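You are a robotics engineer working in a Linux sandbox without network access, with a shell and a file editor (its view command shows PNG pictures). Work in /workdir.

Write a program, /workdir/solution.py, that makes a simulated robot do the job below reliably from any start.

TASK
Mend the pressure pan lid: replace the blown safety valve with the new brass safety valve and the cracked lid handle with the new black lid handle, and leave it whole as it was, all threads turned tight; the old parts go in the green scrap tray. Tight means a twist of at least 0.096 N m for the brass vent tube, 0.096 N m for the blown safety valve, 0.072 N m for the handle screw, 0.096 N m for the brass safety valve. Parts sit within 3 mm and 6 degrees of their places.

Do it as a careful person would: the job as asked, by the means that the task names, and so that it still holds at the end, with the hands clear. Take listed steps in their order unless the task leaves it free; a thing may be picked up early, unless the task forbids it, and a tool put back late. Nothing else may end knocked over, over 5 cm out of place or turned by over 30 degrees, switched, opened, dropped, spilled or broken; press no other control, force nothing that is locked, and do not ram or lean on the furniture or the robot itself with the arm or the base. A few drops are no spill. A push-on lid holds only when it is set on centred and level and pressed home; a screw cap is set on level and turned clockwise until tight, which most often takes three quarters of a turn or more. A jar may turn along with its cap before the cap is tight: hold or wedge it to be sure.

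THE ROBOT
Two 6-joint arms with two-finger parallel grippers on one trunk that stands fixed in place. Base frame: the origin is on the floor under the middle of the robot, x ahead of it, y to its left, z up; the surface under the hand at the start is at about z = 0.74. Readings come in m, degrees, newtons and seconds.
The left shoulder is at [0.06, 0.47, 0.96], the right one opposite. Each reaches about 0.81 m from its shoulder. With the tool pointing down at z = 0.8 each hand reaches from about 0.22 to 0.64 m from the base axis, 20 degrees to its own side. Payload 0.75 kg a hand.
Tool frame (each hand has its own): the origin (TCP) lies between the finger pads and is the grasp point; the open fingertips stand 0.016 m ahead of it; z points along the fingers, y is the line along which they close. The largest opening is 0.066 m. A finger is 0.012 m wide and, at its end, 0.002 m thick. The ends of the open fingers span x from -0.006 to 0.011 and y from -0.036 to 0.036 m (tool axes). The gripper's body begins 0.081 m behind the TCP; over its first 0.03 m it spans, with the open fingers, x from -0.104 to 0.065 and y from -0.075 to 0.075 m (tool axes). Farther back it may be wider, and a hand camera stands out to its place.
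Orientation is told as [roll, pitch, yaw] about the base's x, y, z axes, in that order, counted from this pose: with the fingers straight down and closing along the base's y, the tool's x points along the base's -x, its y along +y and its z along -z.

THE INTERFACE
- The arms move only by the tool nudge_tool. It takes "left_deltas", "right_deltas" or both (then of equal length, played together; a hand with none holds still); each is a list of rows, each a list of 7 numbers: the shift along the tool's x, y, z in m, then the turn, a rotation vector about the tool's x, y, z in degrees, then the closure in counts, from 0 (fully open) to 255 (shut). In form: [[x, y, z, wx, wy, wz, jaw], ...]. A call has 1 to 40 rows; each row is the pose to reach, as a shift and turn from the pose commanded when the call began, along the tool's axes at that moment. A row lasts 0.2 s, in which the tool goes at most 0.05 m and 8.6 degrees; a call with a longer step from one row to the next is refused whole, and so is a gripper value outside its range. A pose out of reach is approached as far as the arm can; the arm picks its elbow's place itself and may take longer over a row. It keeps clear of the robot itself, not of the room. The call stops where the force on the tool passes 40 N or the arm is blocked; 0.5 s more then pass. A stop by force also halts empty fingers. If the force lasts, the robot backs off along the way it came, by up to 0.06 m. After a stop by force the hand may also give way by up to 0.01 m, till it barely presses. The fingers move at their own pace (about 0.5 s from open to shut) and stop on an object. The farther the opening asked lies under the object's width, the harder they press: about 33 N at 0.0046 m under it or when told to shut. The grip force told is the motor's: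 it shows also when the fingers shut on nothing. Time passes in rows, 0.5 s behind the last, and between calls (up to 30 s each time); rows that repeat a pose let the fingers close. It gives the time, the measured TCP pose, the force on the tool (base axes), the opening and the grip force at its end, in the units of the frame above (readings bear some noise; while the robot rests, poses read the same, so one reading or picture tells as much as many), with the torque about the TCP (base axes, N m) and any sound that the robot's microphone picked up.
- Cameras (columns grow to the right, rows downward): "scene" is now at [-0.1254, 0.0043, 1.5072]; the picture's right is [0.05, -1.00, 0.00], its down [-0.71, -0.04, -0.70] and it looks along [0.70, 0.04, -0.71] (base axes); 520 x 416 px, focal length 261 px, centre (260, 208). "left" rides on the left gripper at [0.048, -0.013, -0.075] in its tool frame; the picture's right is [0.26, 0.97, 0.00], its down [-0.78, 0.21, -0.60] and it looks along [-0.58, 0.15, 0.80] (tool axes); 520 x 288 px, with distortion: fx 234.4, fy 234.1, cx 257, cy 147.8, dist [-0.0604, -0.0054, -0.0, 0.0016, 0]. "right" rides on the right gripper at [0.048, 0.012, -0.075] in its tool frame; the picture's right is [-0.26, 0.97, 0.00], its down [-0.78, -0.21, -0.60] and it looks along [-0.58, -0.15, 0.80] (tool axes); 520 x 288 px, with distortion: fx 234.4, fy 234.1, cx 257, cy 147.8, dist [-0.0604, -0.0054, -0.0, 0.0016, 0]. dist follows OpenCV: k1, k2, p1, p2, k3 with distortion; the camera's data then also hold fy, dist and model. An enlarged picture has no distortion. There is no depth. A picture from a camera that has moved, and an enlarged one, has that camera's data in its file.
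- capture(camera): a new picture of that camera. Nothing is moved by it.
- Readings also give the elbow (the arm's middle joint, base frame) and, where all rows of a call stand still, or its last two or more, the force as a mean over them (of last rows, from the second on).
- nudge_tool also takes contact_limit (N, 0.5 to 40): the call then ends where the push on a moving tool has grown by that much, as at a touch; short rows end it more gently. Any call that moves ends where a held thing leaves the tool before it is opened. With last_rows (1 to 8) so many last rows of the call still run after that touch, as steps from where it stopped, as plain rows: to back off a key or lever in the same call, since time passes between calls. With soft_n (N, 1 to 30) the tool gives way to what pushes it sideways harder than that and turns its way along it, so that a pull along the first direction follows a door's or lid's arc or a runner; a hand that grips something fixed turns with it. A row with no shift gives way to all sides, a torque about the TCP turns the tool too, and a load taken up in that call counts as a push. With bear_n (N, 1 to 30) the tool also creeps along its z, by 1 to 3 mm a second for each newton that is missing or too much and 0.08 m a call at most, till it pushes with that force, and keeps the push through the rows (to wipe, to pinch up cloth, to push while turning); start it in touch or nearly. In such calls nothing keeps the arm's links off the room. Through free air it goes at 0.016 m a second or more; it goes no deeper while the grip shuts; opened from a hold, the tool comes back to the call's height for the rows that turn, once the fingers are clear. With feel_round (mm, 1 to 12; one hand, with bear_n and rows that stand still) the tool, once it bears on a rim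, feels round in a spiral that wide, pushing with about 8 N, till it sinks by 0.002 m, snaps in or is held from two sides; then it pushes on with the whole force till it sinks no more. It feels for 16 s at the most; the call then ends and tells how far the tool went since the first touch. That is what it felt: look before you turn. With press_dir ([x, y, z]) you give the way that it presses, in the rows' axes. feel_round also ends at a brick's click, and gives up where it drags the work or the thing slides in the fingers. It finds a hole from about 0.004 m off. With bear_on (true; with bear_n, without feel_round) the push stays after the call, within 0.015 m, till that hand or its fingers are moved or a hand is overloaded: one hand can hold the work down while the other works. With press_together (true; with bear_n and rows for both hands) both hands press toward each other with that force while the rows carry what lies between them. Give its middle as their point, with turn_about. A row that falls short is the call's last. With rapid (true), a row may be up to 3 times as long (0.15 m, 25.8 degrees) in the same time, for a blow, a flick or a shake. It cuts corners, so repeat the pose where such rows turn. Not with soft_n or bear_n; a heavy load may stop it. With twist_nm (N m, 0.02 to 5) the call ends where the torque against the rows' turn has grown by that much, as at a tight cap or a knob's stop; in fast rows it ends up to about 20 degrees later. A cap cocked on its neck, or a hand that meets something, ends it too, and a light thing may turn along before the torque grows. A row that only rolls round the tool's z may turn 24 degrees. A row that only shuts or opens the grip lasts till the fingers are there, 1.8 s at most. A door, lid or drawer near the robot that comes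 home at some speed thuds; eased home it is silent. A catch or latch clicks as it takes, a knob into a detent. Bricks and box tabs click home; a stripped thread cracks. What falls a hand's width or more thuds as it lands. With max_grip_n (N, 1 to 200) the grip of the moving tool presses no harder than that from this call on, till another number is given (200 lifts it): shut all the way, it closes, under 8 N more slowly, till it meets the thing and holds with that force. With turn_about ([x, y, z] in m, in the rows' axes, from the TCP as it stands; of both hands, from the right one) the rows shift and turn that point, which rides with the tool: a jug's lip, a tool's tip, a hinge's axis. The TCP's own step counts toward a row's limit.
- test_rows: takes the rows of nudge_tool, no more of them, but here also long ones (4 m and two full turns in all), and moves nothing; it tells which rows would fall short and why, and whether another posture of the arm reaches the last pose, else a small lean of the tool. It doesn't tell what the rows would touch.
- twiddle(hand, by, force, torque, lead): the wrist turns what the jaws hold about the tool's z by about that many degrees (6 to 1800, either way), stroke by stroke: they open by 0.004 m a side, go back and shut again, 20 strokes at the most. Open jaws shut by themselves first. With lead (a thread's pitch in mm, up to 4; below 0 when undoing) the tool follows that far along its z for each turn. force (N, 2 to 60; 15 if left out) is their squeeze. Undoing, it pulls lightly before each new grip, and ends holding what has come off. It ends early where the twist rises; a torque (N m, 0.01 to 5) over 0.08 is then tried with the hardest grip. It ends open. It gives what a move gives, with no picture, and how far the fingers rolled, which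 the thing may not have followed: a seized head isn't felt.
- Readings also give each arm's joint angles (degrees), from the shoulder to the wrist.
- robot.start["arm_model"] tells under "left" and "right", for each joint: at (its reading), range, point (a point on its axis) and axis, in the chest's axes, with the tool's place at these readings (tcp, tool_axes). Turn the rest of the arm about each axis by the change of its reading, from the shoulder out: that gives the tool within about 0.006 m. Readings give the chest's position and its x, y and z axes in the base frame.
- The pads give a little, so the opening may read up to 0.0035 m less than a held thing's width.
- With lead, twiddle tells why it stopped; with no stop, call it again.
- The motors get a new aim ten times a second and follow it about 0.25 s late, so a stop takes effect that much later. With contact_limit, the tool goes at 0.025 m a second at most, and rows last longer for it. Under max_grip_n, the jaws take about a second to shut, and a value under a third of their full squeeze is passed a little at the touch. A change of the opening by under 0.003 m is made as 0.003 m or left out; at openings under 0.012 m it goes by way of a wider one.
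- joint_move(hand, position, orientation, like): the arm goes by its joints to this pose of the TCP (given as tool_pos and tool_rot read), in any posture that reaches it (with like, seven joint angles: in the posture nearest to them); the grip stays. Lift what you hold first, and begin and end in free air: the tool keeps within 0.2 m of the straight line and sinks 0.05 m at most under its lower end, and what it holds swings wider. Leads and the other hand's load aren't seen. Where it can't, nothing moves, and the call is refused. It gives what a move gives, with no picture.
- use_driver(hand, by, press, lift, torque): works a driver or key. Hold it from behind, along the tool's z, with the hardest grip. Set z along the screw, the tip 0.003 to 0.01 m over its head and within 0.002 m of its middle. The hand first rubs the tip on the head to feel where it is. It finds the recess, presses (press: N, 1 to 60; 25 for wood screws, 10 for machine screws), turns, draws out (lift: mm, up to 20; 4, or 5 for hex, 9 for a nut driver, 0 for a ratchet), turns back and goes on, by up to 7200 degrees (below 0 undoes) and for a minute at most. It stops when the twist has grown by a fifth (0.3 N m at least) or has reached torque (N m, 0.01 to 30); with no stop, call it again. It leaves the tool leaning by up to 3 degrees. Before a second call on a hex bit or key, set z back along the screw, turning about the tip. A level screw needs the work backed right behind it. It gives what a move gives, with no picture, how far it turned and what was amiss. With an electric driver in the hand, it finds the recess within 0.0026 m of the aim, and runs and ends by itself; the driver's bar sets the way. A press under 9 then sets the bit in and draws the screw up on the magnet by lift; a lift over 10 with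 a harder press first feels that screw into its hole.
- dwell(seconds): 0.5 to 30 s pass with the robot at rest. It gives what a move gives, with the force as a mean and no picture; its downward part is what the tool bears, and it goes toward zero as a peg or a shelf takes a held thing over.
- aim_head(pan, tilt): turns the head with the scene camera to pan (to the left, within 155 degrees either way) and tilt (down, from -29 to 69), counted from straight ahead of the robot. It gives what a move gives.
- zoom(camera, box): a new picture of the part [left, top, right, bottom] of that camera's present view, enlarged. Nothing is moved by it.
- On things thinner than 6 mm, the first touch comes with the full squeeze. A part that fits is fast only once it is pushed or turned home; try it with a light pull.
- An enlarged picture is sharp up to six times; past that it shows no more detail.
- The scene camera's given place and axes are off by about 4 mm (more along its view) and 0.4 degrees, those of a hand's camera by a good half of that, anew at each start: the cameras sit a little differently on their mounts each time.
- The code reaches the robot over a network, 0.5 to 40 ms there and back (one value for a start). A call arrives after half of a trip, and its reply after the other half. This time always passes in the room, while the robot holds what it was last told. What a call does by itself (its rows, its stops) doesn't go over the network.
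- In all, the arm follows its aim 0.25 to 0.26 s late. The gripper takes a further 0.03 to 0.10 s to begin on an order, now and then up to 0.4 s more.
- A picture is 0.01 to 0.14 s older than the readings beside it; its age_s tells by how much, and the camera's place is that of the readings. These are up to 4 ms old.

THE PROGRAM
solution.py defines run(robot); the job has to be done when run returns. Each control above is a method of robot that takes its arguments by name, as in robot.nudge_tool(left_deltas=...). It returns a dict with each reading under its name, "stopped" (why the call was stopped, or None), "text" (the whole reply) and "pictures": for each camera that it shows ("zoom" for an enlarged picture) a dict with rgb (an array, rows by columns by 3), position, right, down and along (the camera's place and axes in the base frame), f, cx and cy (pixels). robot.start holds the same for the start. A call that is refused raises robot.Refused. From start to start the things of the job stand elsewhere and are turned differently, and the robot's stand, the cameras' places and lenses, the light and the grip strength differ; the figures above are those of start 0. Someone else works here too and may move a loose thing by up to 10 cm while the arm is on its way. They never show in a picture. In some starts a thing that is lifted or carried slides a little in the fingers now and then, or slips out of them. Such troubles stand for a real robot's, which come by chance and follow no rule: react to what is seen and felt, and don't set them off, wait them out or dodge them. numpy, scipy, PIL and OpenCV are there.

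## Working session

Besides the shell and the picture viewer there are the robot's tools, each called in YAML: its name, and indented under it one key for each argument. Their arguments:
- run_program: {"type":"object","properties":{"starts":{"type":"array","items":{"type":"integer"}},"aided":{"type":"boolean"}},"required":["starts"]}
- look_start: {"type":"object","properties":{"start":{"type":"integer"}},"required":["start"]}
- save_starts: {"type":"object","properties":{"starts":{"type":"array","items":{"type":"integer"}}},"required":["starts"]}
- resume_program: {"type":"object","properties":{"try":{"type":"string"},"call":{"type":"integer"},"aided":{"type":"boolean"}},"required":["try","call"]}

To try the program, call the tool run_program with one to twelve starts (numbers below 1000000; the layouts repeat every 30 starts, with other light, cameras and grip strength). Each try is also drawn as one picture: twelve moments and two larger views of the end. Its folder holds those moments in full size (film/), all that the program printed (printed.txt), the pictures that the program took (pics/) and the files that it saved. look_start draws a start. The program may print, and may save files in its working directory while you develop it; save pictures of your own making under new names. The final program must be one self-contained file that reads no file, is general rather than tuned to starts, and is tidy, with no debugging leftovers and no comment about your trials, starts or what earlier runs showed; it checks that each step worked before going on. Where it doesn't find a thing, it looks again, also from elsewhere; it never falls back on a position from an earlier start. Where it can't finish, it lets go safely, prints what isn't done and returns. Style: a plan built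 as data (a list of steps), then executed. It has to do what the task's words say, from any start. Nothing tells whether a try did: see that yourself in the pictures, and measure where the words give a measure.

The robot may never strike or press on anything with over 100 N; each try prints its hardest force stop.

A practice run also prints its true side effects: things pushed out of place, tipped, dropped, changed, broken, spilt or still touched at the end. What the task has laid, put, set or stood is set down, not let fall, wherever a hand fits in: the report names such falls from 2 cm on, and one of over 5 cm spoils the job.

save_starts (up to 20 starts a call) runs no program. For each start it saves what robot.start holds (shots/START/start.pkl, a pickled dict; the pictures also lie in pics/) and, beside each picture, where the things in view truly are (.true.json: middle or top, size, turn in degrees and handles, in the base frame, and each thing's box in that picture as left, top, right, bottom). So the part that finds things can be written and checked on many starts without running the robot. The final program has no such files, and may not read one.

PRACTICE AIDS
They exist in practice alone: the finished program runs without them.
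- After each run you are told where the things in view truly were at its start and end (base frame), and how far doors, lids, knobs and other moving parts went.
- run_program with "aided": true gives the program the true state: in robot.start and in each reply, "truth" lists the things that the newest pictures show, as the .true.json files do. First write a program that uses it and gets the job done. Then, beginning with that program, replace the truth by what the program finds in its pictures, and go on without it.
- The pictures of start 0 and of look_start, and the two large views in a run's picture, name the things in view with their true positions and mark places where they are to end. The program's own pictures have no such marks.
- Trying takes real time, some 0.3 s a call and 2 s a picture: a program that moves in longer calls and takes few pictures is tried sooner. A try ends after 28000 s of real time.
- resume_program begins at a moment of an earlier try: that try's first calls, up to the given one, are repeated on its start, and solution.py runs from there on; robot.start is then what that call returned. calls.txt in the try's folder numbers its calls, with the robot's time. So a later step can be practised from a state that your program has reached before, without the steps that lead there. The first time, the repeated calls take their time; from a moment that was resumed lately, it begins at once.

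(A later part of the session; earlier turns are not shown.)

```bash
cd /workdir && cat src/70_handling.py
```

```text
# ---------------------------------------------------------------- picking up and putting down

Choice = namedtuple("Choice", "cost grip opening seat")
Leg = namedtuple("Leg", "cost arm spot choice")
NO_WAY, HOPELESS, REGRIP = Choice(np.inf, None, None, None), 30.0, 6.0
SPIRAL = [(0, 0, 0)] * 3 + [(MM * np.cos(a), MM * np.sin(a), 0) for a in np.arange(5) * 4 * np.pi / 5]


def leaning(up):
    """What it costs to lean the hand so far that the base's z lies along `up` in the tool's axes."""
    lean, sideways = np.degrees(np.arccos(np.clip(-up[..., 2], -1, 1))), np.degrees(np.arcsin(np.clip(up[..., 1], -1, 1)))
    return np.where(lean < 56, (lean / 22) ** 2 + (sideways / 9) ** 2, np.inf)


def crowding(arm, tool, width, solids, own):
    """What it costs to close or open the fingers on a thing there, and the opening to use."""
    best = np.inf, None
    if clearance(solids + own, carry(tool, hand_points(width + 2.5 * MM)), MM) < 0.2 * MM:
        return best
    strain = arm.strain(tool)
    for side, extra in ((7 * MM, 0.0), (3 * MM, 1.0)):
        opening = max(width + 2 * side, 0.014)
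        points = carry(tool, hand_points(opening))
        if strain + extra < best[0] and clearance(solids + own, points, MM) > 0.2 * MM:
            room = min(clearance(solids, points + height * MM * UP, 6 * MM) for height in (4, 11, 20, 35))
            if room > MM:
                best = min(best, (strain + extra + ((6 * MM - room) / (2.5 * MM)) ** 2, opening), key=lambda b: b[0])
    return best


class Hands(Finder):
    """Takes things from wherever they lie to wherever they are to go."""

    def choose(self, arm, thing, place, spot, memo=None):
        """The grip that suits best both to take a thing at a place and to put it at a spot."""
        memo, grips = {} if memo is None else memo, thing.kind.grips
        if "solids" not in memo:
            memo["solids"] = self.solids(thing), [part for part in self.whole(thing)[1] if part.blocks]
        solids, model = memo["solids"]

        def crowded(where, grip):
            key = arm, ((where @ grip.tool).round(4) + 0.0).tobytes(), grip.width
            if key not in memo:
                memo[key] = crowding(arm, where @ grip.tool, grip.width, solids, moved(model, where))
            return memo[key]

        places = np.array([place] + [spot.place(seat) for seat in spot.seats])
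        leans = leaning(places[:, 2, :3] @ np.array([grip.tool[:3, :3] for grip in grips]))
        costs = np.array([[grip.cost] for grip in grips]) + leans[:, :1] + spot.fuss * leans[:, 1:]
        best = Choice(HOPELESS, None, None, None)
        for index, k in zip(*np.unravel_index(np.argsort(costs, axis=None), costs.shape)):
            if costs[index, k] > best.cost - 0.3:
                break
            cost, opening = crowded(place, grips[index])
            if costs[index, k] + cost < best.cost - 0.3:
                cost += costs[index, k] + crowded(places[k + 1], grips[index])[0]
                best = min(best, Choice(cost, grips[index], opening, spot.seats[k]), key=cost_of)
        return best if best.grip else NO_WAY

    def choose_seat(self, arm, thing, spot):
        """The seat of a spot that suits best for a thing as it is held."""
        solids, options = self.solids(), []
        for seat in spot.seats:
            tool = spot.place(seat) @ inv(thing.seat)
            if leaning(tool[2, :3]) < HOPELESS:
                cost, opening = crowding(arm, shift(0, 0, 1.5 * MM) @ tool, arm.opening + 1.5 * MM, solids, [])
                options.append(Choice(cost + spot.fuss * leaning(tool[2, :3]) + gap(arm.place, tool)[1] / 180, None, opening, seat))
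        return min((choice for choice in options if choice.cost < HOPELESS), key=cost_of, default=NO_WAY)

    def approach(self, arm, thing, tool, opening, slacks=AT_REST):
        """Bring the open fingers round a thing, looking on the way. `tool` gives their newest goal."""
        top = carry(thing.place, thing.kind.points)
        top = top[np.linalg.norm((top - carry(tool(), TIP))[:, :2], axis=1) < 0.03, 2].max()
        over = top - carry(tool(), TIP)[2] + 6 * MM
        self.travel(arm, shift(0, 0, over + 0.025) @ tool(), opening)
        self.examine(arm, thing, slacks=slacks)
        arm.move(shift(0, 0, over + 2 * MM) @ tool(), pace=0.008)
        for _ in range(3):
            arm.settle(shift(0, 0, over) @ tool())
            self.examine(arm, thing, slacks=slacks)
            if np.linalg.norm(arm.miss(tool(), TIP)[:2]) < 2.5 * MM:
                break
        self.descend(arm, tool())

    def descend(self, arm, goal):
        level = carry(goal, TIP)[2]
        if arm.height() > level + 3 * MM:
            arm.line_up(goal, within=0.7 * MM)
            arm.plumb(level + 2 * MM)
        arm.line_up(goal, sinking=True)
        arm.sink(level)

    def seize(self, arm, thing, choice):
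        self.approach(arm, thing, lambda: thing.place @ choice.grip.tool, choice.opening)
        if not -6 * MM < arm.grip(0.0) - choice.grip.width < 3 * MM or arm.opening < 0.5 * MM:
            self.withdraw(arm, choice.opening)
            raise Trouble(f"the fingers missed the {thing.name}")

    def withdraw(self, arm, opening):
        arm.grip(opening)
        arm.plumb(arm.height() + 0.018)

    def grasp(self, arm, thing, choice):
        """Close the fingers on a part, which they draw to their middle."""
        self.seize(arm, thing, choice)
        line, thing.hints = arm.place[:3, 1], [(thing.holder, thing.seat)]
        off = carry(arm.place, (0, 0, 0.01)) - carry(thing.place @ choice.grip.tool, (0, 0, 0.01))
        thing.put(arm, pose(line * (line @ off)) @ thing.place)

    def take(self, arm, thing, choice):
        holder = thing.holder
        self.grasp(arm, thing, choice)
        start = arm.place
        if holder is self.lid and thing.post:
            arm.plumb(arm.height() + 9 * MM)
            if self.lid_follows(arm, start):
                arm.plumb(carry(start, TIP)[2] + MM)
                arm.bear()
                thing.holder, thing.seat = thing.hints[0]
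                thing.wound, holder.stray = max(thing.wound, 0.0) + 200, UNSURE
                self.withdraw(arm, choice.opening)
                raise Trouble(f"the {thing.name} is not free yet")
        thing.wound = 0.0
        if holder:
            holder.stray = NUDGED
        arm.plumb(carry(start, TIP)[2] + 0.024)
        self.check_hold(arm, thing)

    def lid_follows(self, arm, start):
        """Whether the lid has come up with a part that was gripped at `start`, and hangs from it."""
        lid, point = self.lid, carry(start, TIP)
        views, (riders, model) = arm.views(point, 0.10), self.whole(lid)
        others, about = self.hiders(arm, point, lid, *riders), carry(inv(lid.place), point)
        rise = carry(arm.place, TIP) - point
        tipped = lid.place @ twist(np.r_[0, 0, 0, 0, -np.degrees(rise[2] / (about[0] + 0.098)), 0], about)
        still, lifted = (find(views, model, place, doubts(1.2 * MM, 1.0), about, others) for place in (lid.place, pose(rise) @ tipped))
        return lifted.score > max(still.score + 0.05, FAIR) and (carry(lifted.place, about) - point)[2] > 0.6 * rise[2]

    def check_hold(self, arm, thing, views=None):
        """See how a thing sits in the fingers."""
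        if arm.opening < 0.5 * MM:
            raise Trouble(f"the {thing.name} has slipped out of the fingers")
        slacks = BY_ITS_HEAD if thing.kind is SCREWS else IN_HAND
        if not self.refit(arm, views or arm.views(thing.focus, thing.kind.spans[-1]), thing, slacks):
            raise Trouble(f"the {thing.name} has shifted in the fingers")

    def lookout(self, arm, thing, above, target):
        """A pose near `above` from which a held thing hides little of its target."""
        marks = target + MM * np.array([(x, y, 0.5) for x in range(-16, 17, 8) for y in range(-16, 17, 8)])
        points, solids, options = self.outline(arm), self.solids(), []
        ahead, aside = np.cross(above[:3, 1], -UP), above[:3, 1] * (1, 1, 0)
        for x, y in product((0, -0.022), (0, -0.035, 0.035)):
            tool = pose(x * ahead + y * aside) @ above
            arm.lens.camera = tool @ arm.mount
            shown = arm.lens.inside(arm.lens.project(marks), 12) & ~hidden(
                arm.lens.eye, marks, [(hand(arm.opening), tool), (thing.kind.model, tool @ thing.seat)], MM)
            if clearance(solids, carry(tool, points), 0.01) > 8 * MM:
                options.append((shown.mean() - np.hypot(x, y) * 4 - 0.05 * arm.strain(tool), tool))
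        return max(options, key=lambda option: option[0], default=(0, above))[1]

    def compare(self, arm, thing, base, target):
        """See a held thing and the place where it is to go in the same pictures."""
        views = arm.views(carry(thing.place, thing.kind.foot), *thing.kind.spans)
        self.sight(arm, views, base, target)
        self.check_hold(arm, thing, views[::-1])

    def put(self, arm, thing, spot, choice):
        """Set a held thing down, or into its hole, and let go."""
        base, seat, depth = spot.holder, choice.seat, spot.depth
        exact = base is self.lid or depth > 0

        def goal(height):
            return shift(0, 0, depth + height) @ spot.place(seat) @ inv(thing.seat)

        def foot():
            return carry(thing.seat, thing.kind.foot)

        def mouth():
            return carry(spot.place(seat), thing.kind.foot) + depth * UP

        def sinks(by, rest, spare=0.0):
            return arm.sink(mouth()[2] - by, foot(), spare) < rest

        thing.hints = [(base, seat)] + thing.hints[-1:]
        self.travel(arm, self.lookout(arm, thing, goal(0.035), mouth()))
        if base and not self.sight(arm, arm.views(mouth(), 0.16, 0.06), base, mouth()):
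            raise Lost(base)
        self.check_hold(arm, thing)
        self.travel(arm, goal(0.022))
        arm.move(goal(7 * MM), pace=0.006)
        for nudge in SPIRAL:
            arm.settle(goal(3.5 * MM), foot())
            for _ in range(3 * exact):
                self.compare(arm, thing, base, mouth())
                if np.abs(arm.miss(goal(3.5 * MM), foot()) / ([2 * MM] * 3 + [2.5] * 3)).max() < 1:
                    break
                arm.settle(goal(3.5 * MM), foot())
            arm.line_up(pose(nudge) @ goal(0), foot(), sinking=True, within=(0.35 if depth else 1.0) * MM)
            if not depth:
                sinks(0.7 * MM, 0)
                break
            if sinks(3.2 * MM, 1.6 * MM):
                if depth > 5.2 * MM:
                    arm.plumb(mouth()[2] - depth + MM, foot())
                if sinks(depth, max(2 * MM, depth / 3), spare=MM):
                    break
            arm.plumb(mouth()[2] + 3.5 * MM, foot())
        else:
            raise Trouble(f"the {thing.name} does not go into its place")
        if exact and not depth:
            self.trim(arm, thing)
        off = carry(spot.place(seat), thing.kind.foot) - carry(arm.place, foot())
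        self.release(arm, thing, base, off if depth else off * UP, choice.opening)

    def release(self, arm, thing, base, off, opening):
        """Let go of a thing, which then lies `off` from where it was held, and see that it does."""
        arm.bear(2)
        thing.put(base, pose(off) @ thing.place)
        self.withdraw(arm, opening)
        if base:
            base.stray = NUDGED
        self.examine(arm, thing)

    def trim(self, arm, thing):
        """Slide a held part that rests on the lid till it is seen to be in its place."""
        for _ in range(4):
            arm.bear()
            self.compare(arm, thing, self.lid, carry(self.lid.place, thing.kind.foot))
            goal, foot = self.lid.place @ inv(thing.seat), carry(thing.seat, thing.kind.foot)
            if np.abs(arm.miss(goal, foot)[[0, 1, 5]] / (0.6 * MM, 0.6 * MM, 1.2)).max() < 1:
                return
            arm.line_up(goal, foot)

    def straighten(self, arm, thing):
        """Push a part that lies askew on the lid into its place."""
        choice = self.choose(arm, thing, thing.place, Spot(self.lid, [np.eye(4)]))
        if choice is NO_WAY:
            raise Trouble(f"the fingers have no room at the {thing.name}")
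        self.grasp(arm, thing, choice)
        self.trim(arm, thing)
        self.release(arm, thing, self.lid, np.zeros(3), choice.opening)

    def set_down(self, arm, thing):
        """Free a hand: where the thing lies best, or else on the table just as it is held."""
        arm.bear()
        with suppress(Trouble):
            arm.plumb(arm.height() + 0.012)
            self.check_hold(arm, thing)
            stops = self.stopovers(thing, [arm], Spot(self.lid, [np.eye(4)]))
            legs = [Leg(choice.cost + REGRIP * (not stop.depth), arm, stop, choice)
                    for stop in stops for choice in [self.choose_seat(arm, thing, stop)] if choice is not NO_WAY]
            for leg in sorted(legs, key=cost_of)[:2]:
                with suppress(Trouble):
                    if thing.holder is arm:
                        self.put(arm, thing, leg.spot, leg.choice)
        if thing.holder is arm and arm.grip(0.0) > 0.5 * MM:
            with suppress(Trouble):
                way = carry(self.free_seats(thing, None, thing.kind.rests[0], [arm], [0], 0.07)[0] - thing.place, thing.kind.middle)
                self.travel(arm, shift(*way[:2], TABLE + 0.025 - carry(arm.place, self.outline(arm))[:, 2].min()) @ arm.place)
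            for level in np.arange(arm.height(), TABLE + 2 * MM, -4 * MM):
                if arm.sink(level) > 3.5 * MM:
                    break
            arm.bear()
            arm.grip(arm.opening + 0.012)
        if thing.holder is arm:
            thing.put(None, thing.place)
            thing.lost = True

    def stopovers(self, thing, arms, spot):
        """Spots to take a new grip at, first those where a thing lies most nearly as it has to end."""
        wanted, kind = spot.place(spot.seats[0])[2, :3], thing.kind
        stops = [self.rack(thing)] if kind.thread and spot.holder is self.lid else []
        for rest in sorted(kind.rests + kind.slants, key=lambda rest: angle_between(rest[2, :3], wanted)):
            headings = (0, 30) if kind.thread and abs(rest[2, 2]) > 0.99 else range(0, 360, 45)
            seats = self.free_seats(thing, None, rest, arms, headings, 0.07, 3 if kind.thread else 6)
            stops += [Spot(None, [seat @ spin(angle) for angle in kind.spins]) for seat in seats]
        return stops

    def rack(self, thing):
        """The first hole of the rack that is free and takes a screw or valve."""
        holes = RACK_HOLES[2:] if thing.kind is VALVES else RACK_HOLES[1::-1]
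        others = [other.focus for other in self.known(thing)
                  if other.kind.thread and other.holder not in self.arms]
        x = max((x * MM for x, _ in holes),
                key=lambda x: min([0.012] + [np.linalg.norm(carry(self.tray.place, (x, 0, 0.02)) - p) for p in others]))
        depth = min(-thing.kind.foot[2], (RACK_TOP - 4) * MM)
        height = RACK_TOP * MM - depth - thing.kind.foot[2]
        return Spot(self.tray, [flat(x, 0, height, heading) for heading in range(0, 360, 30)], depth)

    def next_leg(self, thing, arm, spot):
        """Which hand takes a thing where next, on the easiest way to a spot that `arm` is to put it at."""
        memo = {}

        def first_leg(stop, onward):
            if thing.holder in self.arms:
                choices = {thing.holder: self.choose_seat(thing.holder, thing, stop)}
            else:
                choices = {one: self.choose(one, thing, thing.place, stop, memo) for one in self.arms if one.distance(thing.focus) < 0.72}
            return min([Leg(choice.cost + onward, one, stop, choice) for one, choice in choices.items() if one is arm or stop is not spot],
                       key=cost_of, default=Leg(np.inf, arm, stop, NO_WAY))

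        best, goals = first_leg(spot, 0.0), {spot: 0.0}
        stops = self.stopovers(thing, {arm, self.nearest_arm(thing.focus)}, spot) if best.cost > 1.5 * REGRIP else []
        for legs in (1, 2, 3):
            reached = {}
            for stop in stops:
                if best.cost < (2 * legs - 0.5) * REGRIP:
                    return best
                onward = REGRIP + min([self.choose(arm, thing, stop.place(stop.seats[0]), goal, memo).cost + rest
                                       for goal, rest in goals.items()], default=np.inf)
                if onward < best.cost:
                    best = min(best, first_leg(stop, onward), key=cost_of)
                    reached[stop] = onward
            goals = dict(sorted(reached.items(), key=lambda item: item[1])[:8])
            stops = [stop for stop in stops if stop not in reached]
        if best.cost == np.inf and thing.holder in self.arms:
            best = min((first_leg(stop, 0.0) for stop in self.stopovers(thing, [thing.holder], spot)), key=cost_of)
        if best.cost == np.inf:
            raise Trouble(f"no hand finds a way to take the {thing.name} there")
        return best

    def bring(self, thing, arm, spot):
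        """Take a thing to a spot, with stops to turn it or to change hands where that is needed."""
        for _ in range(5):
            leg = None
            if thing.holder not in self.arms:
                viewer = self.nearest_arm(thing.focus, arm)
                if gap(viewer.place, pose(thing.focus))[0] > 0.06 or thing.viewer is not viewer:
                    self.visit(viewer, thing)
                leg = self.next_leg(thing, arm, spot)
                if leg.arm is not viewer:
                    self.visit(leg.arm, thing)
                self.take(leg.arm, thing, leg.choice)
                leg = leg._replace(choice=self.choose_seat(leg.arm, thing, leg.spot))
            if not leg or leg.choice is NO_WAY:
                leg = self.next_leg(thing, arm, spot)
            self.put(leg.arm, thing, leg.spot, leg.choice)
            if leg.spot is spot:
                return
        raise Trouble(f"the {thing.name} could not be turned the right way up")

    def drag_lid(self, goal):
        """Slide the lid along the table."""
        arm, lid = self.left, self.lid
        choice = self.choose(arm, lid, lid.place, Spot(None, [goal]))
        if choice is NO_WAY:
            raise Trouble("the lid is out of reach")
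        self.seize(arm, lid, choice)
        hold = inv(arm.place) @ lid.place
        try:
            arm.move(shift(0, 0, MM) @ goal @ inv(hold), pace=0.006, turn_pace=1.5)
            arm.bear()
        finally:
            there = arm.place @ hold
            lid.seat = pose(carry(there, lid.kind.focus) * (1, 1, 0) + TABLE * UP) @ spin(yaw_of(there)) @ pose(
                -lid.kind.focus * (1, 1, 0))
            lid.stray = (3 * MM, 3.0)
            self.withdraw(arm, choice.opening)
        self.examine(arm, lid)

    def can_slide(self, goal):
        """Whether the lid has room to slide to a place."""
        shadow = np.vstack([samples(LID[:1], 0.02), samples(HANDLE[4:5], 0.02)]) * (1, 1, 0) + 9 * MM * UP
        grip, solids, rooms = samples(HANDLE[2:4], 0.02) * (1, 1, 0) + 0.03 * UP, self.solids(self.lid), []
        for share in np.linspace(0, 1, 5):
            low, high = (carry(between(self.lid.place, goal, share), points) for points in (shadow, grip))
            rooms.append(min(self.room(low, solids).min(), self.room(high, solids).min(), self.brink(low).min()))
        return min(rooms) > min(0.018, rooms[0] - 2 * MM)
```

```bash
cd /workdir && cat src/80_job.py src/90_plan.py
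```

```text
# ---------------------------------------------------------------- the steps of the job

TWIST = 0.2


def slots(view, head):
    """For each degree of a quarter turn, how clearly a picture shows the cross in a screw's head turned so far."""
    points = np.array([carry(head @ spin(angle), SLOT) for angle in range(360)])
    tone = tone_of(view.read(view.smooth, view.project(points).reshape(360, -1, 2))).reshape(*points.shape).mean(-1)
    return np.sqrt(np.abs((tone[:, 1] - tone[:, 0]).mean(2))).reshape(4, 90, 2).mean((0, 2))


def turn_between(before, after):
    """How far a screw has turned clockwise between two such looks, within a quarter turn."""
    return wrap(np.argmax([before ** 6 @ np.roll(after, angle) ** 6 for angle in range(90)]), 90)


class Job(Hands):
    """Each step first sees what is left of it to do, so that it can be tried again."""

    home = None

    def survey(self):
        for arm in self.arms:
            if not arm.calibrated:
                arm.calibrate()
        for base in self.bases:
            if base.seat is None:
                self.locate(base)
        self.map_table()
        self.visit(self.left, self.tray)
        if self.things["new valve"] not in self.known():
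            self.search(self.things["new valve"])

    def empty_hands(self):
        for arm in self.arms:
            thing = self.held(arm)
            if thing:
                self.set_down(arm, thing)
            if arm.height() < TABLE + 0.1:
                arm.bear()
                self.withdraw(arm, max(arm.opening + 6 * MM, 0.014) if arm.jaw == SHUT else None)

    def recover(self):
        """After a setback: free the hands, and find what has gone astray."""
        self.empty_hands()
        for thing in self.things.values():
            if thing.lost and thing in self.bases:
                self.locate(thing)
            elif thing.lost:
                self.search(thing)

    def pull_in(self):
        """Slide the lid to where the left hand can stand upright over its screws."""
        arm, lid = self.left, self.lid
        self.visit(arm, lid)
        self.home = lid.place if self.home is None else self.home

        def beyond(place):
            return max(arm.distance(carry(place, post.seat[:3, 3])) for post in (OUTER, VENT)) - 0.52

        def cost(place):
            far = self.right.distance(carry(place, (0.175, 0, 0))) - 0.58
            return (gap(place, lid.place)[0] / 0.1 + (gap(place, lid.place)[1] / 30) ** 2
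                    + (max(beyond(place), 0) / 0.01) ** 2 + (max(far, 0) / 0.04) ** 2)

        if beyond(lid.place) > 0.018:
            options = [shift(x * MM, y * MM) @ lid.place @ spin(turned)
                       for x, y, turned in product(range(-160, 21, 10), range(-60, 161, 10), range(-24, 25, 8))]
            self.drag_lid(next(place for place in sorted(options, key=cost) if self.can_slide(place)))
            if beyond(lid.place) > 0.035:
                raise Trouble("the lid is still too far away")

    def put_back(self):
        """Slide the lid to where it stood."""
        distance, angle = gap(self.lid.place, self.home)
        if (distance > 0.015 or angle > 8) and self.can_slide(self.home):
            self.drag_lid(self.home)

    def store(self, part, side, tray):
        """Set a part down in a tray, the same way up as it is."""
        arm, tray, kind = getattr(self, side), self.things[tray], part.kind
        if part.holder is not tray:
            self.undo(part)
            rests = [rest for rest in kind.rests if abs(rest[2, 2] - part.place[2, 2]) < 0.55]
            seats = [seat for rest in rests for seat in self.free_seats(part, tray, rest, [arm])]
            self.bring(part, arm, Spot(tray, [seat @ spin(angle) for seat in seats for angle in kind.spins]))

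    def shelve(self, part):
        """Stand a screw in the rack."""
        if part.holder is not self.tray or part.seat[2, 2] < 0.95:
            self.undo(part)
            self.bring(part, self.left, self.rack(part))

    def mount(self, part):
        """Put the handle on the lid's studs, or the guard on the handle. What lies over it has to come off first."""
        handle, guard = self.things["new handle"], self.things["guard"]
        screws = [thing for thing in self.known() if thing.kind is SCREWS and thing.holder is self.lid]
        if part is guard:
            self.mount(handle)
        for attempt in range(4):
            if self.misfit(part) < (1.3 + 0.3 * attempt if part is guard else 3.0) * MM:
                return
            if part is guard and self.misfit(part) < 9 * MM:
                self.straighten(self.left, part)
            else:
                for screw in screws:
                    self.shelve(screw)
                if part is handle and guard.holder is self.lid:
                    self.store(guard, "left", "repair tray")
                self.bring(part, self.left, Spot(self.lid, [np.eye(4)], 0.0 if part is guard else STUDS))
            self.examine(self.left, self.lid, part.focus)
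        raise Trouble(f"the {part.name} does not sit in its place")

    def stands(self, part):
        """Whether a screw or valve is in its hole."""
        if not part.post or part.holder is not self.lid:
            return False
        length = part.kind.thread.length
        return (np.linalg.norm((part.seat - part.post.seat)[:2, 3]) < 3 * MM and part.seat[2, 2] > 0.97
                and part.rise < length + min(0.6 * (-part.kind.foot[2] - length), 3.5 * MM))

    def insert(self, part):
        """Stand a screw or valve in its hole, on the start of its thread."""
        if not self.stands(part):
            hole, thread = part.post.seat[:3, 3], part.kind.thread
            if part.kind is SCREWS:
                self.mount(self.things["guard"])
                hole = (hole + carry(self.things["guard"].seat, hole)) / 2
            seat = shift(*hole[:2], part.post.seat[2, 3] + thread.length)
            self.bring(part, self.left, Spot(self.lid, [seat @ spin(heading) for heading in range(0, 360, 30)],
                                             -part.kind.foot[2] - thread.length))
        if not self.stands(part):
            raise Trouble(f"the {part.name} does not stand in its hole")

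    # ------------------------------------------------------------ turning

    def engage(self, part, sign):
        """Have the open fingers round a screw or valve. Gives the roll at which to grip it for a stroke.
        A screw's head is so flat that the fingertips have to rest on the guard while it is near its seat."""
        arm, post, thread = self.left, part.post, part.kind.thread
        slacks = [((0.6 * MM, 0.6 * MM, 1.5 * MM), (2, 2, 13 if thread.period else 0.1))]
        wide = thread.opening + 7 * MM

        def hover():
            return np.clip(0.6 * (part.rise - (1.6 if sign > 0 else 0.7) * MM), 0, 2 * MM)

        def tool():
            return self.lid.place @ pose((part.seat - post.seat)[:3, 3] * (1, 1, 0) + hover() * UP) @ post.tool

        if gap(arm.place, tool())[0] > 8 * MM:
            self.approach(arm, part, tool, wide, slacks)
        for attempt in range(7):
            resting = not thread.period and hover() < 0.3 * MM
            if resting:
                arm.sink(carry(tool(), TIP)[2] - 1.2 * MM)
                arm.bear(post.rest)
            view = self.examine(arm, part, slacks=slacks)[-1]
            miss = arm.miss(tool(), TIP)
            aside, high = np.linalg.norm(miss[:2]), abs(miss[2]) > thread.leeway * (1.5 if resting else 1.1) + 0.1 * MM * attempt
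            if aside < thread.leeway * (1 + 0.15 * attempt) and not high and abs(miss[5]) < 3:
                break
            if aside > 3 * MM or high and resting:
                arm.grip(wide)
                arm.plumb(carry(tool(), TIP)[2] + 4 * MM)
                arm.settle(shift(0, 0, 3 * MM) @ tool())
                self.descend(arm, tool())
            elif high:
                arm.plumb(carry(tool(), TIP)[2])
            arm.line_up(tool(), within=0.45 * thread.leeway)
        else:
            raise Trouble(f"the fingers do not get round the {part.name}")
        arm.set_jaw(thread.opening)
        if thread.period:
            start = -0.4 * sign * post.half
            return start + wrap(yaw_of(arm.place) - yaw_of(part.place) - start, thread.period)
        part.slots = slots(view, pose(carry(part.place, (0, 0, 4 * MM)), self.lid.place[:3, :3]))
        return -sign * post.half

    def wind(self, part, degrees):
        """Note that a part has been turned clockwise by so much."""
        thread = part.kind.thread
        rise = np.clip(part.rise - degrees / 360 * thread.pitch, 0, thread.length)
        part.seat = shift(0, 0, rise) @ part.post.seat @ spin(yaw_of(part.seat) - degrees)
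        part.wound += degrees
        self.lid.stray = NUDGED

    def grips_it(self, part):
        return -2.6 * MM < self.left.opening - part.kind.thread.width < 3 * MM

    def let_go(self, part):
        """Open the fingers and roll back to the middle of the stroke."""
        self.left.grip(part.kind.thread.opening)
        self.left.roll(wrap(yaw_of(self.left.place) - yaw_of(self.lid.place @ part.post.tool)))

    def spin_to(self, part, sign, goal):
        """Turn a part that runs easily till `wound` has come to a goal. The part's height keeps that count honest."""
        arm, half, thread = self.left, part.post.half, part.kind.thread
        for _ in range(int(abs(goal - part.wound) / (10 * half)) + 4):
            if sign * (goal - part.wound) <= 0:
                return
            start = self.engage(part, sign)
            seen = 360 * (thread.length + 0.3 * MM - part.rise + sign * 0.6 * MM) / thread.pitch
            if sign > 0 or seen > 0:
                part.wound = sign * min(sign * part.wound, sign * seen)
            rolled = 0.0
            for _ in range(2):
                count = int(np.clip(np.ceil(sign * (goal - part.wound) / (2 * half)), 1, 4 if thread.period else 5))
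                starts = [start] + [-sign * half] * (count - 1)
                sound = not arm.strokes([angle - rolled for angle in starts], sign * half - rolled) and self.grips_it(part)
                if sound or sign > 0:
                    self.wind(part, sum(sign * half - angle for angle in starts))
                if not sound or sign * (goal - part.wound) <= 0:
                    break
                start, rolled = -sign * half, sign * half
            self.let_go(part)
        raise Trouble(f"the {part.name} does not turn as it should")

    def wrench(self, part, sign, needed):
        """Slow strokes with the lid pressed down: clockwise till so many have met the part's seat, the other way
        till so many have turned it. At its seat a valve stops the wrist or takes the lid along, and a screw
        stays behind in the fingers."""
        arm, post, thread = self.left, part.post, part.kind.thread
        start, count = self.engage(part, sign), 0
        for _ in range(int(700 / post.half)):
            heading, before, touching = yaw_of(self.lid.place), part.slots, arm.touching
            arm.roll(start)
            arm.grip(0.0)
            sound, stopped, rolled = self.grips_it(part), None, 0.0
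            if sound:
                arm.bear(thread.press)
                rolled = yaw_of(arm.place)
                stopped = arm.roll(sign * post.half - start, pace=5.0, **(dict(twist_nm=TWIST) if sign > 0 else {}))
                sound, rolled = self.grips_it(part), wrap(rolled - yaw_of(arm.place))
                self.wind(part, rolled)
                arm.bear(post.rest if touching else 0)
            self.let_go(part)
            self.lid.stray = (2 * MM, 0.5 * post.half)
            start = self.engage(part, sign)
            if thread.period:
                turned = rolled - wrap(heading - yaw_of(self.lid.place))
                stuck = stopped or abs(rolled - turned) > 8
            else:
                turned = sign * (wrap(sign * turn_between(before, part.slots) - 20, 90) + 20)
                stuck = abs(turned) < (6 if sign > 0 else 20)
            part.wound += turned - rolled
            if sound:
                count = count + 1 if bool(stuck) == (sign > 0) else max(count - 2, 0)
            if count == needed:
                return
        raise Trouble(f"the {part.name} does not {'get tight' if sign > 0 else 'come loose'}")

    def undo(self, part):
        """Unscrew a part till it stands loose in its hole."""
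        if self.stands(part) and part.wound > -0.1 * part.full - 220:
            if part.wound > part.full - 270:
                self.wrench(part, -1, 1 if part.kind.thread.period else 2)
            self.spin_to(part, -1, -0.1 * part.full - 220)
            self.withdraw(self.left, part.kind.thread.opening)

    def run_down(self, part):
        """Screw a part in till shortly before its seat."""
        self.insert(part)
        self.spin_to(part, 1, part.full - 130)

    def tighten(self, part):
        """Turn a part on till it is tight on its seat. One that sticks before its seat has to come out again."""
        self.run_down(part)
        self.wrench(part, 1, 2 if part.kind.thread.period else 5)
        if part.rise > 2 * MM:
            self.shelve(part)
            raise Trouble(f"the {part.name} stuck before its seat")
        part.seat, part.wound = part.post.seat @ spin(yaw_of(part.seat)), part.full
        self.withdraw(self.left, part.kind.thread.opening)


# ---------------------------------------------------------------- the plan

Step = namedtuple("Step", "text skill part details", defaults=(None, ()))
PLAN = [
    Step("find the things", Job.survey),
    Step("pull the lid within reach", Job.pull_in),
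    Step("undo the outer screw", Job.undo, "outer screw"),
    Step("undo the inner screw", Job.undo, "inner screw"),
    Step("stand the inner screw in the rack", Job.shelve, "inner screw"),
    Step("stand the outer screw in the rack", Job.shelve, "outer screw"),
    Step("lay the guard in the repair tray", Job.store, "guard", ("left", "repair tray")),
    Step("lay the cracked handle in the scrap tray", Job.store, "cracked handle", ("right", "scrap tray")),
    Step("undo the blown valve", Job.undo, "blown valve"),
    Step("put the blown valve in the scrap tray", Job.store, "blown valve", ("right", "scrap tray")),
    Step("stand the new valve in its hole", Job.insert, "new valve"),
    Step("screw the new valve in", Job.run_down, "new valve"),
    Step("tighten the new valve", Job.tighten, "new valve"),
    Step("put the new handle on", Job.mount, "new handle"),
    Step("put the guard on", Job.mount, "guard"),
    Step("stand the inner screw in its hole", Job.insert, "inner screw"),
    Step("stand the outer screw in its hole", Job.insert, "outer screw"),
    Step("screw the outer screw in", Job.run_down, "outer screw"),
    Step("screw the inner screw in", Job.run_down, "inner screw"),
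    Step("tighten the inner screw", Job.tighten, "inner screw"),
    Step("tighten the outer screw", Job.tighten, "outer screw"),
    Step("slide the lid back", Job.put_back),
]
TRIES = 6


def execute(job, plan):
    """Work through the steps, each with several tries. Gives those that are left."""
    left, setbacks, shaken = list(plan), Counter(), False
    while left and setbacks[left[0].text] < TRIES:
        step = left[0]
        try:
            if shaken:
                job.recover()
            step.skill(job, *([job.things[step.part]] if step.part else []), *step.details)
            left, shaken = left[1:], False
        except (Trouble, job.link.robot.Refused) as trouble:
            print(f"Setback in '{step.text}': {trouble}")
            setbacks[step.text] += 1
            shaken = True
    return left


def leave(job):
    """Let go of everything and take the hands away."""
    with suppress(Trouble, job.link.robot.Refused):
        job.empty_hands()
    for arm in job.arms:
        with suppress(Trouble, job.link.robot.Refused):
            job.park(arm)


def run(robot):
    job = Job(robot)
    left = execute(job, PLAN)
    leave(job)
    print("Not done: " + "; ".join(step.text for step in left) if left else "The lid is mended.")
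```

```bash
cd /workdir && cat exp/dev.py exp/watch.py exp/opt.py mk.sh; cat tools/rp.py; cat /tmp/w/ed.py
```

```text
# ======== dev only
import pickle,time as _time,traceback,base64,builtins
np.set_printoptions(precision=1,suppress=True,linewidth=200)
CALLS=[]; PICS={}; LOOKS=[]; STATES={}; TRUTH={}; BASE=[0]; JOB=[None]; T0=_time.time(); LOG=open('log.txt','w')
def N(): return BASE[0]+len(CALLS)
def P(*a): builtins.print('#%d'%N(),*a,file=LOG); LOG.flush()
def print(*a): builtins.print(*a); P('>>>',*a)
def tw(a,b,about=(0,0,0)): return twist_of(inv(a)@b,np.array(about,float))*[1e3,1e3,1e3,1,1,1]
def note(truth):
    for t in truth or []:
        if 'centre' in t and not(t['name']=='pressure pan lid' and t['centre'][2]>0.84):
            TRUTH.setdefault(t['name'],{})
    for name in {t['name'] for t in truth or [] if 'centre' in t}:
        TRUTH[name]=(N(),[t for t in truth if t['name']==name and 'centre' in t])
TRUE_NAME={'lid':'pressure pan lid','repair tray':'repair tray','scrap tray':'green scrap tray','cracked handle':'cracked lid handle','guard':'steel hand guard','inner screw':'handle screw','outer screw':'handle screw','blown valve':'blown safety valve','new valve':'brass safety valve','new handle':'black lid handle','screwdriver':'cross screwdriver'}
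def true_of(thing):
    n,ts=TRUTH.get(TRUE_NAME[thing.name]) or (0,[])
    if not ts or N()-n>4: return ''
    pts=carry(thing.place,np.vstack([p.points for p in thing.kind.model])); mid=(pts.min(0)+pts.max(0))/2
    t=min(ts,key=lambda t:np.linalg.norm(np.array(t['centre'])-mid))
    return 'TRUE %s y%d t%d'%(' '.join('%d'%round(x*1e3) for x in t['centre']),t['yaw'],t['tilt'])
_call=Link.call
def _spy(s,control,**k):
    try: r=_call(s,control,**k)
    except s.robot.Refused as e: P('REFUSED',control,e); raise
    CALLS.append(dict(control=control,args=k,reply={a:v for a,v in r.items() if a not in('pictures','text')}))
    note(r.get('truth'))
    if r.get('stopped'): P('STOPPED',r['stopped'])
    extra=[l for l in r.get('text','').split('\n') if any(w in l for w in('sound','heard','microph'))]
    if extra: P('SOUND',extra)
    for c,p in r.get('pictures',{}).items():
        if control in('capture','zoom'):
            p['id']=N(); PICS[N()]=dict(p,rgb=cv2.imencode('.jpg',np.asarray(p['rgb']),[cv2.IMWRITE_JPEG_QUALITY,96,cv2.IMWRITE_JPEG_SAMPLING_FACTOR,cv2.IMWRITE_JPEG_SAMPLING_FACTOR_444])[1].tobytes(),cam=k['camera'])
    return r
Link.call=_spy
_vi=View.__init__
def _v(s,picture,camera=None): _vi(s,picture,camera); s.id=picture.get('id')
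View.__init__=_v
def ref(x): return None if x is None else getattr(x,'side',None) or x.name
ARMF=('offsets','doubt','learnt_at','mount','jaw','aim','touching','calibrated')
def state(job):
    return pickle.dumps(dict(call=N(),now={k:v for k,v in job.link.now.items() if k not in('pictures','text','truth','arm_model')},
        arms=[{n:getattr(a,n) for n in ARMF} for a in job.arms],
        things={n:{k:(ref(v) if k in('holder','viewer') else [(ref(h),x) for h,x in v] if k=='hints' else v) for k,v in t.__dict__.items() if k not in('kind','post')} for n,t in job.things.items()},
        job={k:v for k,v in job.__dict__.items() if isinstance(v,(np.ndarray,float,int,str,tuple)) and k not in('arms','bases')}))
def restore(job,blob,now=False):
    S=pickle.loads(blob); by=lambda n: None if n is None else job.things.get(n) or getattr(job,n)
    if now: job.link.now=S['now']
    for a,d in zip(job.arms,S['arms']): a.__dict__.update(d); a.read()
    for n,d in S['things'].items(): job.things[n].__dict__.update({k:(by(v) if k in('holder','viewer') else [(by(h),x) for h,x in v] if k=='hints' else v) for k,v in d.items()})
    job.__dict__.update(S['job']); return S
def begin_of(robot):
    st={k:v for k,v in robot.start.items() if k not in('pictures','text')}
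    st['pictures']={c:dict(p,rgb=np.zeros_like(np.asarray(p['rgb']))[...,:1].astype(bool).astype(np.uint8)) for c,p in robot.start['pictures'].items()}
    for p in st['pictures'].values(): p['shape']=p.pop('rgb').shape[:2]
    return st
def with_pictures(st):
    return dict(st,pictures={c:dict(p,rgb=np.zeros((*p['shape'],3),np.uint8)) for c,p in st['pictures'].items()})
BEGIN={}
def dump():
    pickle.dump(dict(calls=CALLS,base=BASE[0],looks=LOOKS,states=STATES,begin=BEGIN),open('calls.pkl','wb')); pickle.dump(PICS,open('pics.pkl','wb'))
LAST=[None]
_fa=find_any
def find_any(*a):
    out=_fa(*a); LAST[0]=(out[0].score,out[0].count,out[1]); return out
_sight=Bench.sight
def _s(s,arm,views,base,point,without=None):
    LOOKS.append(dict(n=N(),f='sight',state=state(s),arm=arm.side,views=[(v.id,v.camera) for v in views],thing=base.name,point=point,without=ref(without)))
    old=inv(arm.place)@base.place; about=carry(inv(base.place),point); t=_time.time()
    ok=_sight(s,arm,views,base,point,without); LOOKS[-1].update(after=state(s),score=LAST[0][0])
    P('  sight',arm.side[0],base.name,'%.2f n%d w%d'%LAST[0],tw(old,inv(arm.place)@base.place,about),'offs',arm.offsets,'at %d %d y%.1f'%(*(base.place[:2,3]*1e3).round(),yaw_of(base.place)),true_of(base),'%.1fs'%(_time.time()-t)); return ok
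Bench.sight=_s
_refit=Bench.refit
def _r(s,arm,views,thing,slacks):
    LOOKS.append(dict(n=N(),f='refit',state=state(s),arm=arm.side,views=[(v.id,v.camera) for v in views],thing=thing.name,slacks=slacks))
    old=thing.place; ok=_refit(s,arm,views,thing,slacks); LOOKS[-1].update(after=state(s),score=LAST[0][0])
    fr=arm.place if thing.holder is arm else thing.holder.place if thing.holder else np.eye(4)
    P('  refit',arm.side[0],thing.name,'%.2f n%d w%d'%LAST[0],'moved',twist_of(inv(fr)@thing.place@inv(old)@fr,carry(inv(fr)@old,thing.kind.focus))*[1e3,1e3,1e3,1,1,1],'on',ref(thing.holder),thing.seat[:3,3]*1e3,'y%d t%d'%(yaw_of(thing.seat),angle_between(thing.place[:3,2],UP)),true_of(thing)); return ok
Bench.refit=_r
def logged(cls,name,fmt):
    f=getattr(cls,name)
    def g(s,*a,**k):
        n=N(); out=f(s,*a,**k); P(*fmt(s,out,N()-n,*a,**k)); return out
    setattr(cls,name,g)
logged(Arm,'settle',lambda s,o,n,goal,point=TIP,**k:('    settle',n,s.miss(goal,point)*[1e3,1e3,1e3,1,1,1]))
logged(Arm,'line_up',lambda s,o,n,goal,point=TIP,**k:('    line_up',n,s.miss(goal,point)*[1e3,1e3,1e3,1,1,1]))
logged(Arm,'plumb',lambda s,o,n,level,point=TIP:('    plumb off %.1f'%((s.height(point)-level)*1e3),'F',s.force))
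logged(Arm,'sink',lambda s,o,n,level,point=TIP,*a,**k:('    sink',n,'left %.1f'%(o*1e3),'xyz',carry(s.place,point)*1e3,'F',s.force))
logged(Arm,'grip',lambda s,o,n,opening:('    grip',s.side[0],opening,'%.1f'%(o*1e3),s.link.now[s.side+'_grip_force']))
logged(Arm,'bear',lambda s,o,n,newtons=0:('    bear',newtons,'xyz',carry(s.place,TIP)*1e3,'F',s.force))
logged(Arm,'roll',lambda s,o,n,degrees,pace=23.5,**k:('    roll %.1f'%degrees,k,'q %.1f'%s.joints[5],'T %.3f'%s.torque,'op %.1f'%(s.opening*1e3)))
logged(Arm,'strokes',lambda s,o,n,starts,end:('    strokes',len(starts),'%.0f'%starts[0],end,'xyz',carry(s.place,TIP)*1e3,'F',s.force,'op %.1f T %.2f'%(s.opening*1e3,s.torque),'real',round(_time.time()-T0)))
logged(Arm,'calibrate',lambda s,o,n:('calibrated',s.side,s.mount[:3,3]*1e3))
logged(Bench,'travel',lambda s,o,n,arm,goal,opening=None:('   travel',arm.side[0],n,'to',carry(goal,TIP)*1e3,'miss',arm.miss(goal,TIP)*[1e3,1e3,1e3,1,1,1]))
logged(Job,'wrench',lambda s,o,n,part,sign,needed:('  WRENCHED',part.name,sign,'calls',n,'wound %d'%part.wound,true_of(part)))
_tb=turn_between
def turn_between(a,b):
    o=_tb(a,b); P('  turn_between',o); return o
logged(Job,'trim',lambda s,o,n,arm,thing:('  trimmed',n,tw(s.lid.place,thing.place,thing.kind.foot)))
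logged(Job,'set_down',lambda s,o,n,arm,thing:('  SET DOWN',thing.name,n,ref(thing.holder),thing.lost))
logged(Job,'straighten',lambda s,o,n,arm,thing:('  STRAIGHTENED',thing.name,n,'%.1f'%(s.misfit(thing)*1e3)))
logged(Job,'mount',lambda s,o,n,thing:('  mounted',thing.name,n,'%.1f'%(s.misfit(thing)*1e3)))
logged(Job,'lid_follows',lambda s,o,n,*a:('  follows',o,[round(x,2) for x in FITS[-2:]]))
logged(Job,'engage',lambda s,o,n,part,sign:('  engage',n,'rise %.1f wound %d'%(part.rise*1e3,part.wound),'tip',carry(inv(s.lid.place)@s.left.place,TIP)*1e3-part.seat[:3,3]*[1e3,1e3,0]))
FITS=[]; _fit=fit
def fit(*a,**k):
    o=_fit(*a,**k); FITS.append(o.score); return o
def lean(T): return round(angle_between(T[:3,2],-UP))
_seize=Hands.seize
def _sz(s,arm,thing,c):
    T=thing.place@c.grip.tool; P(' TAKE',arm.side,thing.name,'cost %.1f'%c.cost,'lean',lean(T),'open',round(c.opening*1e3),'tip',carry(c.grip.tool,TIP)*1e3,'q',arm.posture(T).round()); _seize(s,arm,thing,c)
Hands.seize=_sz
_put=Hands.put
def _pt(s,arm,thing,spot,c):
    T=spot.place(c.seat)@inv(thing.seat); P(' PUT',arm.side,thing.name,ref(spot.holder),c.seat[:3,3]*1e3,round(yaw_of(c.seat)),'cost %.1f'%c.cost,'lean',lean(T),'open',round(c.opening*1e3),'q',arm.posture(T).round()); _put(s,arm,thing,spot,c)
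Hands.put=_pt
class Halt(Exception): pass
STOP_AT=[None]; MAX_SETBACKS=[99]; DEADLINE=[1e9]
def guarded(f):
    def g(job):
        try: f(job)
        except (Trouble,job.link.robot.Refused): dump(); raise
        except Exception as e: STATES['t%d'%N()]=state(job); P('BUG',traceback.format_exc()); raise Trouble('BUG '+repr(e))
    return g
Job.recover=guarded(Job.recover)
def traced(i,step):
    def skill(job,*a):
        if i==STOP_AT[0] or _time.time()-T0>DEADLINE[0]: raise Halt()
        STATES.setdefault(i,state(job)); P('STEP',i,step.text,'t',job.link.now['t'],'real',round(_time.time()-T0))
        try: step.skill(job,*a)
        except Trouble:
            STATES['t%d'%N()]=state(job); MAX_SETBACKS[0]-=1; dump()
            if MAX_SETBACKS[0]<0: P(traceback.format_exc(limit=-3)); raise Halt()
            raise
        except (Halt,job.link.robot.Refused): raise
        except Exception as e:
            STATES['t%d'%N()]=state(job); MAX_SETBACKS[0]-=2; P('BUG',traceback.format_exc()); raise Trouble('BUG '+repr(e))
    return step._replace(skill=skill)
SAVED=None; FIRST=[0]
def run(robot):
    if SAVED: 
        robot.start.update({k:v for k,v in with_pictures(SAVED['begin']).items() if k in('arm_model','chest position','chest axes','pictures')})
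    BEGIN.update(SAVED['begin'] if SAVED else begin_of(robot)); note(robot.start.get('truth'))
    job=JOB[0]=Job(robot)
    if SAVED: BASE[0]=restore(job,SAVED['state'])['call']
    try:
        extra(job)
        left=execute(job,[traced(i,s) for i,s in enumerate(PLAN)][FIRST[0]:])
        leave(job)
        print('left:',[s.text for s in left][:1],'real',round(_time.time()-T0))
    except Halt: print('halted; real',round(_time.time()-T0))
    except Exception: P(traceback.format_exc()); print('CRASH',traceback.format_exc()[-200:])
    finally: STATES['end']=state(job); dump()
def extra(job): pass

# ---- finder logging and drop tests
_locate=Finder.locate
def _lc(s,b):
    FITS.clear(); _locate(s,b); P('located',b.name,b.seat[:3,3]*1e3,'y%.1f'%yaw_of(b.seat),np.round(np.array(FITS)*100),true_of(b))
Finder.locate=_lc
logged(Finder,'map_table',lambda s,o,n:('edges',(s.edges*1e3).round().tolist()))
logged(Finder,'guesses',lambda s,o,n,view,thing,postures,middle,half:('  guesses',view.id,middle[:2]*1e3,' '.join('%.2f@%d,%d'%(a,*(p[:2]*1e3)) for a,p in sorted(o,key=lambda g:-g[0])[:3])))
_ident=Finder.identify
def _id(s,t,point):
    LOOKS.append(dict(n=N(),f='identify',state=state(s),thing=t.name,point=point)); FITS.clear(); ok=_ident(s,t,point)
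    P(' identify',t.name,point*1e3,ok,np.round(np.array(FITS[-22:])*100),*((carry(t.place,t.kind.middle)*1e3,'t%d'%angle_between(t.place[:3,2],UP),ref(t.holder),true_of(t)) if ok else ())); return ok
Finder.identify=_id
_search=Finder.search
def _se(s,t):
    P('SEARCH',t.name,[ (np.round(np.array(v['centre'])*1e3).tolist(),v['tilt']) for v in TRUTH.get(TRUE_NAME[t.name],(0,[]))[1]]); _search(s,t); P('FOUND',t.name,ref(t.holder))
Finder.search=_se
DROPS={}
def which():
    if 'small whistle weight' not in TRUTH or not DROPS: return None
    c=np.array(TRUTH['small whistle weight'][1][0]['centre'][:2])
    return next((v for k,v in DROPS.items() if np.linalg.norm(c-k)<0.004),None)
DROP=[None]
_put2=Hands.put
def _pd(s,arm,thing,spot,c):
    if DROP[0] and DROP[0][0]==thing.name:
        _,base,at=DROP[0]; DROP[0]=None; where=carry(s.things[base].place,np.array(at)*MM)
        s.travel(arm,pose(where-thing.focus)@arm.place); P('DROP TEST',thing.name); arm.grip(arm.opening+0.02); arm.grip(0.0)
    _put2(s,arm,thing,spot,c)
Hands.put=_pd
def extra(job): DROP[0]=which()
_put3=Hands.put
def _pd3(s,arm,thing,spot,c):
    if SIDE[0] and thing.name=='new handle':
        SIDE[0]=False; want=s.tray.place@shift(-144.4*MM,45*MM,12*MM); about=carry(want,(0.112,0,0.044))
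        want=twist(np.r_[0,0,0,want[:3,0]*-42],about)@want
        s.travel(arm,want@inv(thing.seat)); P('SIDE TEST'); arm.grip(0.06); arm.plumb(arm.height()+0.05); arm.grip(0.0)
    _put3(s,arm,thing,spot,c)
Hands.put=_pd3
_undo=Job.undo
def _ud(s,part):
    if part.kind is SCREWS and part.name in TIGHT and s.stands(part) and part.wound>=part.full:
        TIGHT.discard(part.name); P('TIGHTNESS TEST',part.name); s.wrench(part,-1,2); s.wrench(part,1,5); part.wound=part.full; P('TIGHTNESS END',true_of(part))
    _undo(s,part)
Job.undo=_ud
SIDE=[False]; TIGHT=set()
def extra(job):
    w=which(); P('EXPERIMENT',w)
    if w=='side': SIDE[0]=True
    elif w=='tight': TIGHT.update(('inner screw','outer screw'))
    else: DROP[0]=w
STOP_AT[0]=None; MAX_SETBACKS[0]=10; DEADLINE[0]=7200
DROPS.update({(0.489, 0.092): ('inner screw', 'lid', (0, 130, 50)), (0.454, 0.114): ('guard', 'repair tray', (40, -20, 60)), (0.426, 0.061): ('new valve', 'lid', (50, 40, 75)),
              (0.475, 0.166): 'side', (0.437, 0.14): 'tight', (0.424, 0.125): 'tight', (0.516, 0.139): 'tight'})
#!/bin/bash
cat src/*.py exp/dev.py "$@" > solution.py; python3 -c "import ast;ast.parse(open('solution.py').read())"
"""Offline replay. from rp import *; R=Run('024_start5'); R.show(n)"""
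import glob,sys,pickle,time,os
os.makedirs('/tmp/rp',exist_ok=True); _cwd=os.getcwd(); os.chdir('/tmp/rp')
for f in sorted(glob.glob('/workdir/src/*.py'))+['/workdir/exp/dev.py','/workdir/tools/draw.py']: exec(compile(open(f).read(),f,'exec'))
os.chdir(_cwd)
print=builtins.print
QUIET=[False]
def P(*a):
    if not QUIET[0]: builtins.print(*a)
class FakeRobot:
    class Refused(Exception): pass
    def __init__(s,start): s.start=start
class Run:
    def __init__(s,name):
        s.D=pickle.load(open(f'/workdir/runs/{name}/calls.pkl','rb')); s.pics=pickle.load(open(f'/workdir/runs/{name}/pics.pkl','rb'))
        s.job=Job(FakeRobot(with_pictures(s.D['begin']))); s.looks=s.D['looks']
    def call(s,n): return s.D['calls'][n-1-s.D['base']]
    def picture(s,n):
        p=s.pics[n]; return dict(p,rgb=cv2.imdecode(np.frombuffer(p['rgb'],np.uint8),1))
    def look(s,n,f=None,k=0): return [l for l in s.looks if l['n']==n and f in(None,l['f'])][k]
    def at(s,l,after=False):
        restore(s.job,l['after' if after and 'after' in l else 'state'],True); arm=getattr(s.job,l['arm'])
        return arm,[View(s.picture(i),arm.place@arm.mount) for i,_ in l['views']]
    def drawn(s,n,sc=1.5,raw=False,which=None):
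        l=[l for l in s.looks if l['n']==n][-1]; arm,views=s.at(l,True); out=[]
        for v in (views if which is None else [views[which]]):
            bodies=[(t.kind.model,t.place) for t in s.job.known()]
            out.append(cv2.resize(v.rgb[...,::-1],None,fx=sc,fy=sc,interpolation=cv2.INTER_CUBIC) if raw else overlay(v,bodies+[(fingers(arm.opening),arm.place)],[arm.in_view()],sc))
        return out
def save(name,ims,cols=2):
    h=max(i.shape[0] for i in ims); w=max(i.shape[1] for i in ims); rows=-(-len(ims)//cols); out=np.zeros((rows*h,cols*w,3),np.uint8)
    for k,i in enumerate(ims): out[k//cols*h:k//cols*h+i.shape[0],k%cols*w:k%cols*w+i.shape[1]]=i
    cv2.imwrite(f'/workdir/view/{name}.png',out)
def edit(p,*pairs):
    p='/workdir/'+p; s=open(p).read()
    for a,b in pairs:
        assert s.count(a)==1,(p,a,s.count(a))
        s=s.replace(a,b)
    open(p,'w').write(s)
def cut(p,a,b,new):
    p='/workdir/'+p; s=open(p).read(); assert s.count(a)==1,(a,s.count(a)); i=s.index(a); j=s.index(b,i) if b else len(s); open(p,'w').write(s[:i]+new+s[j:])
```

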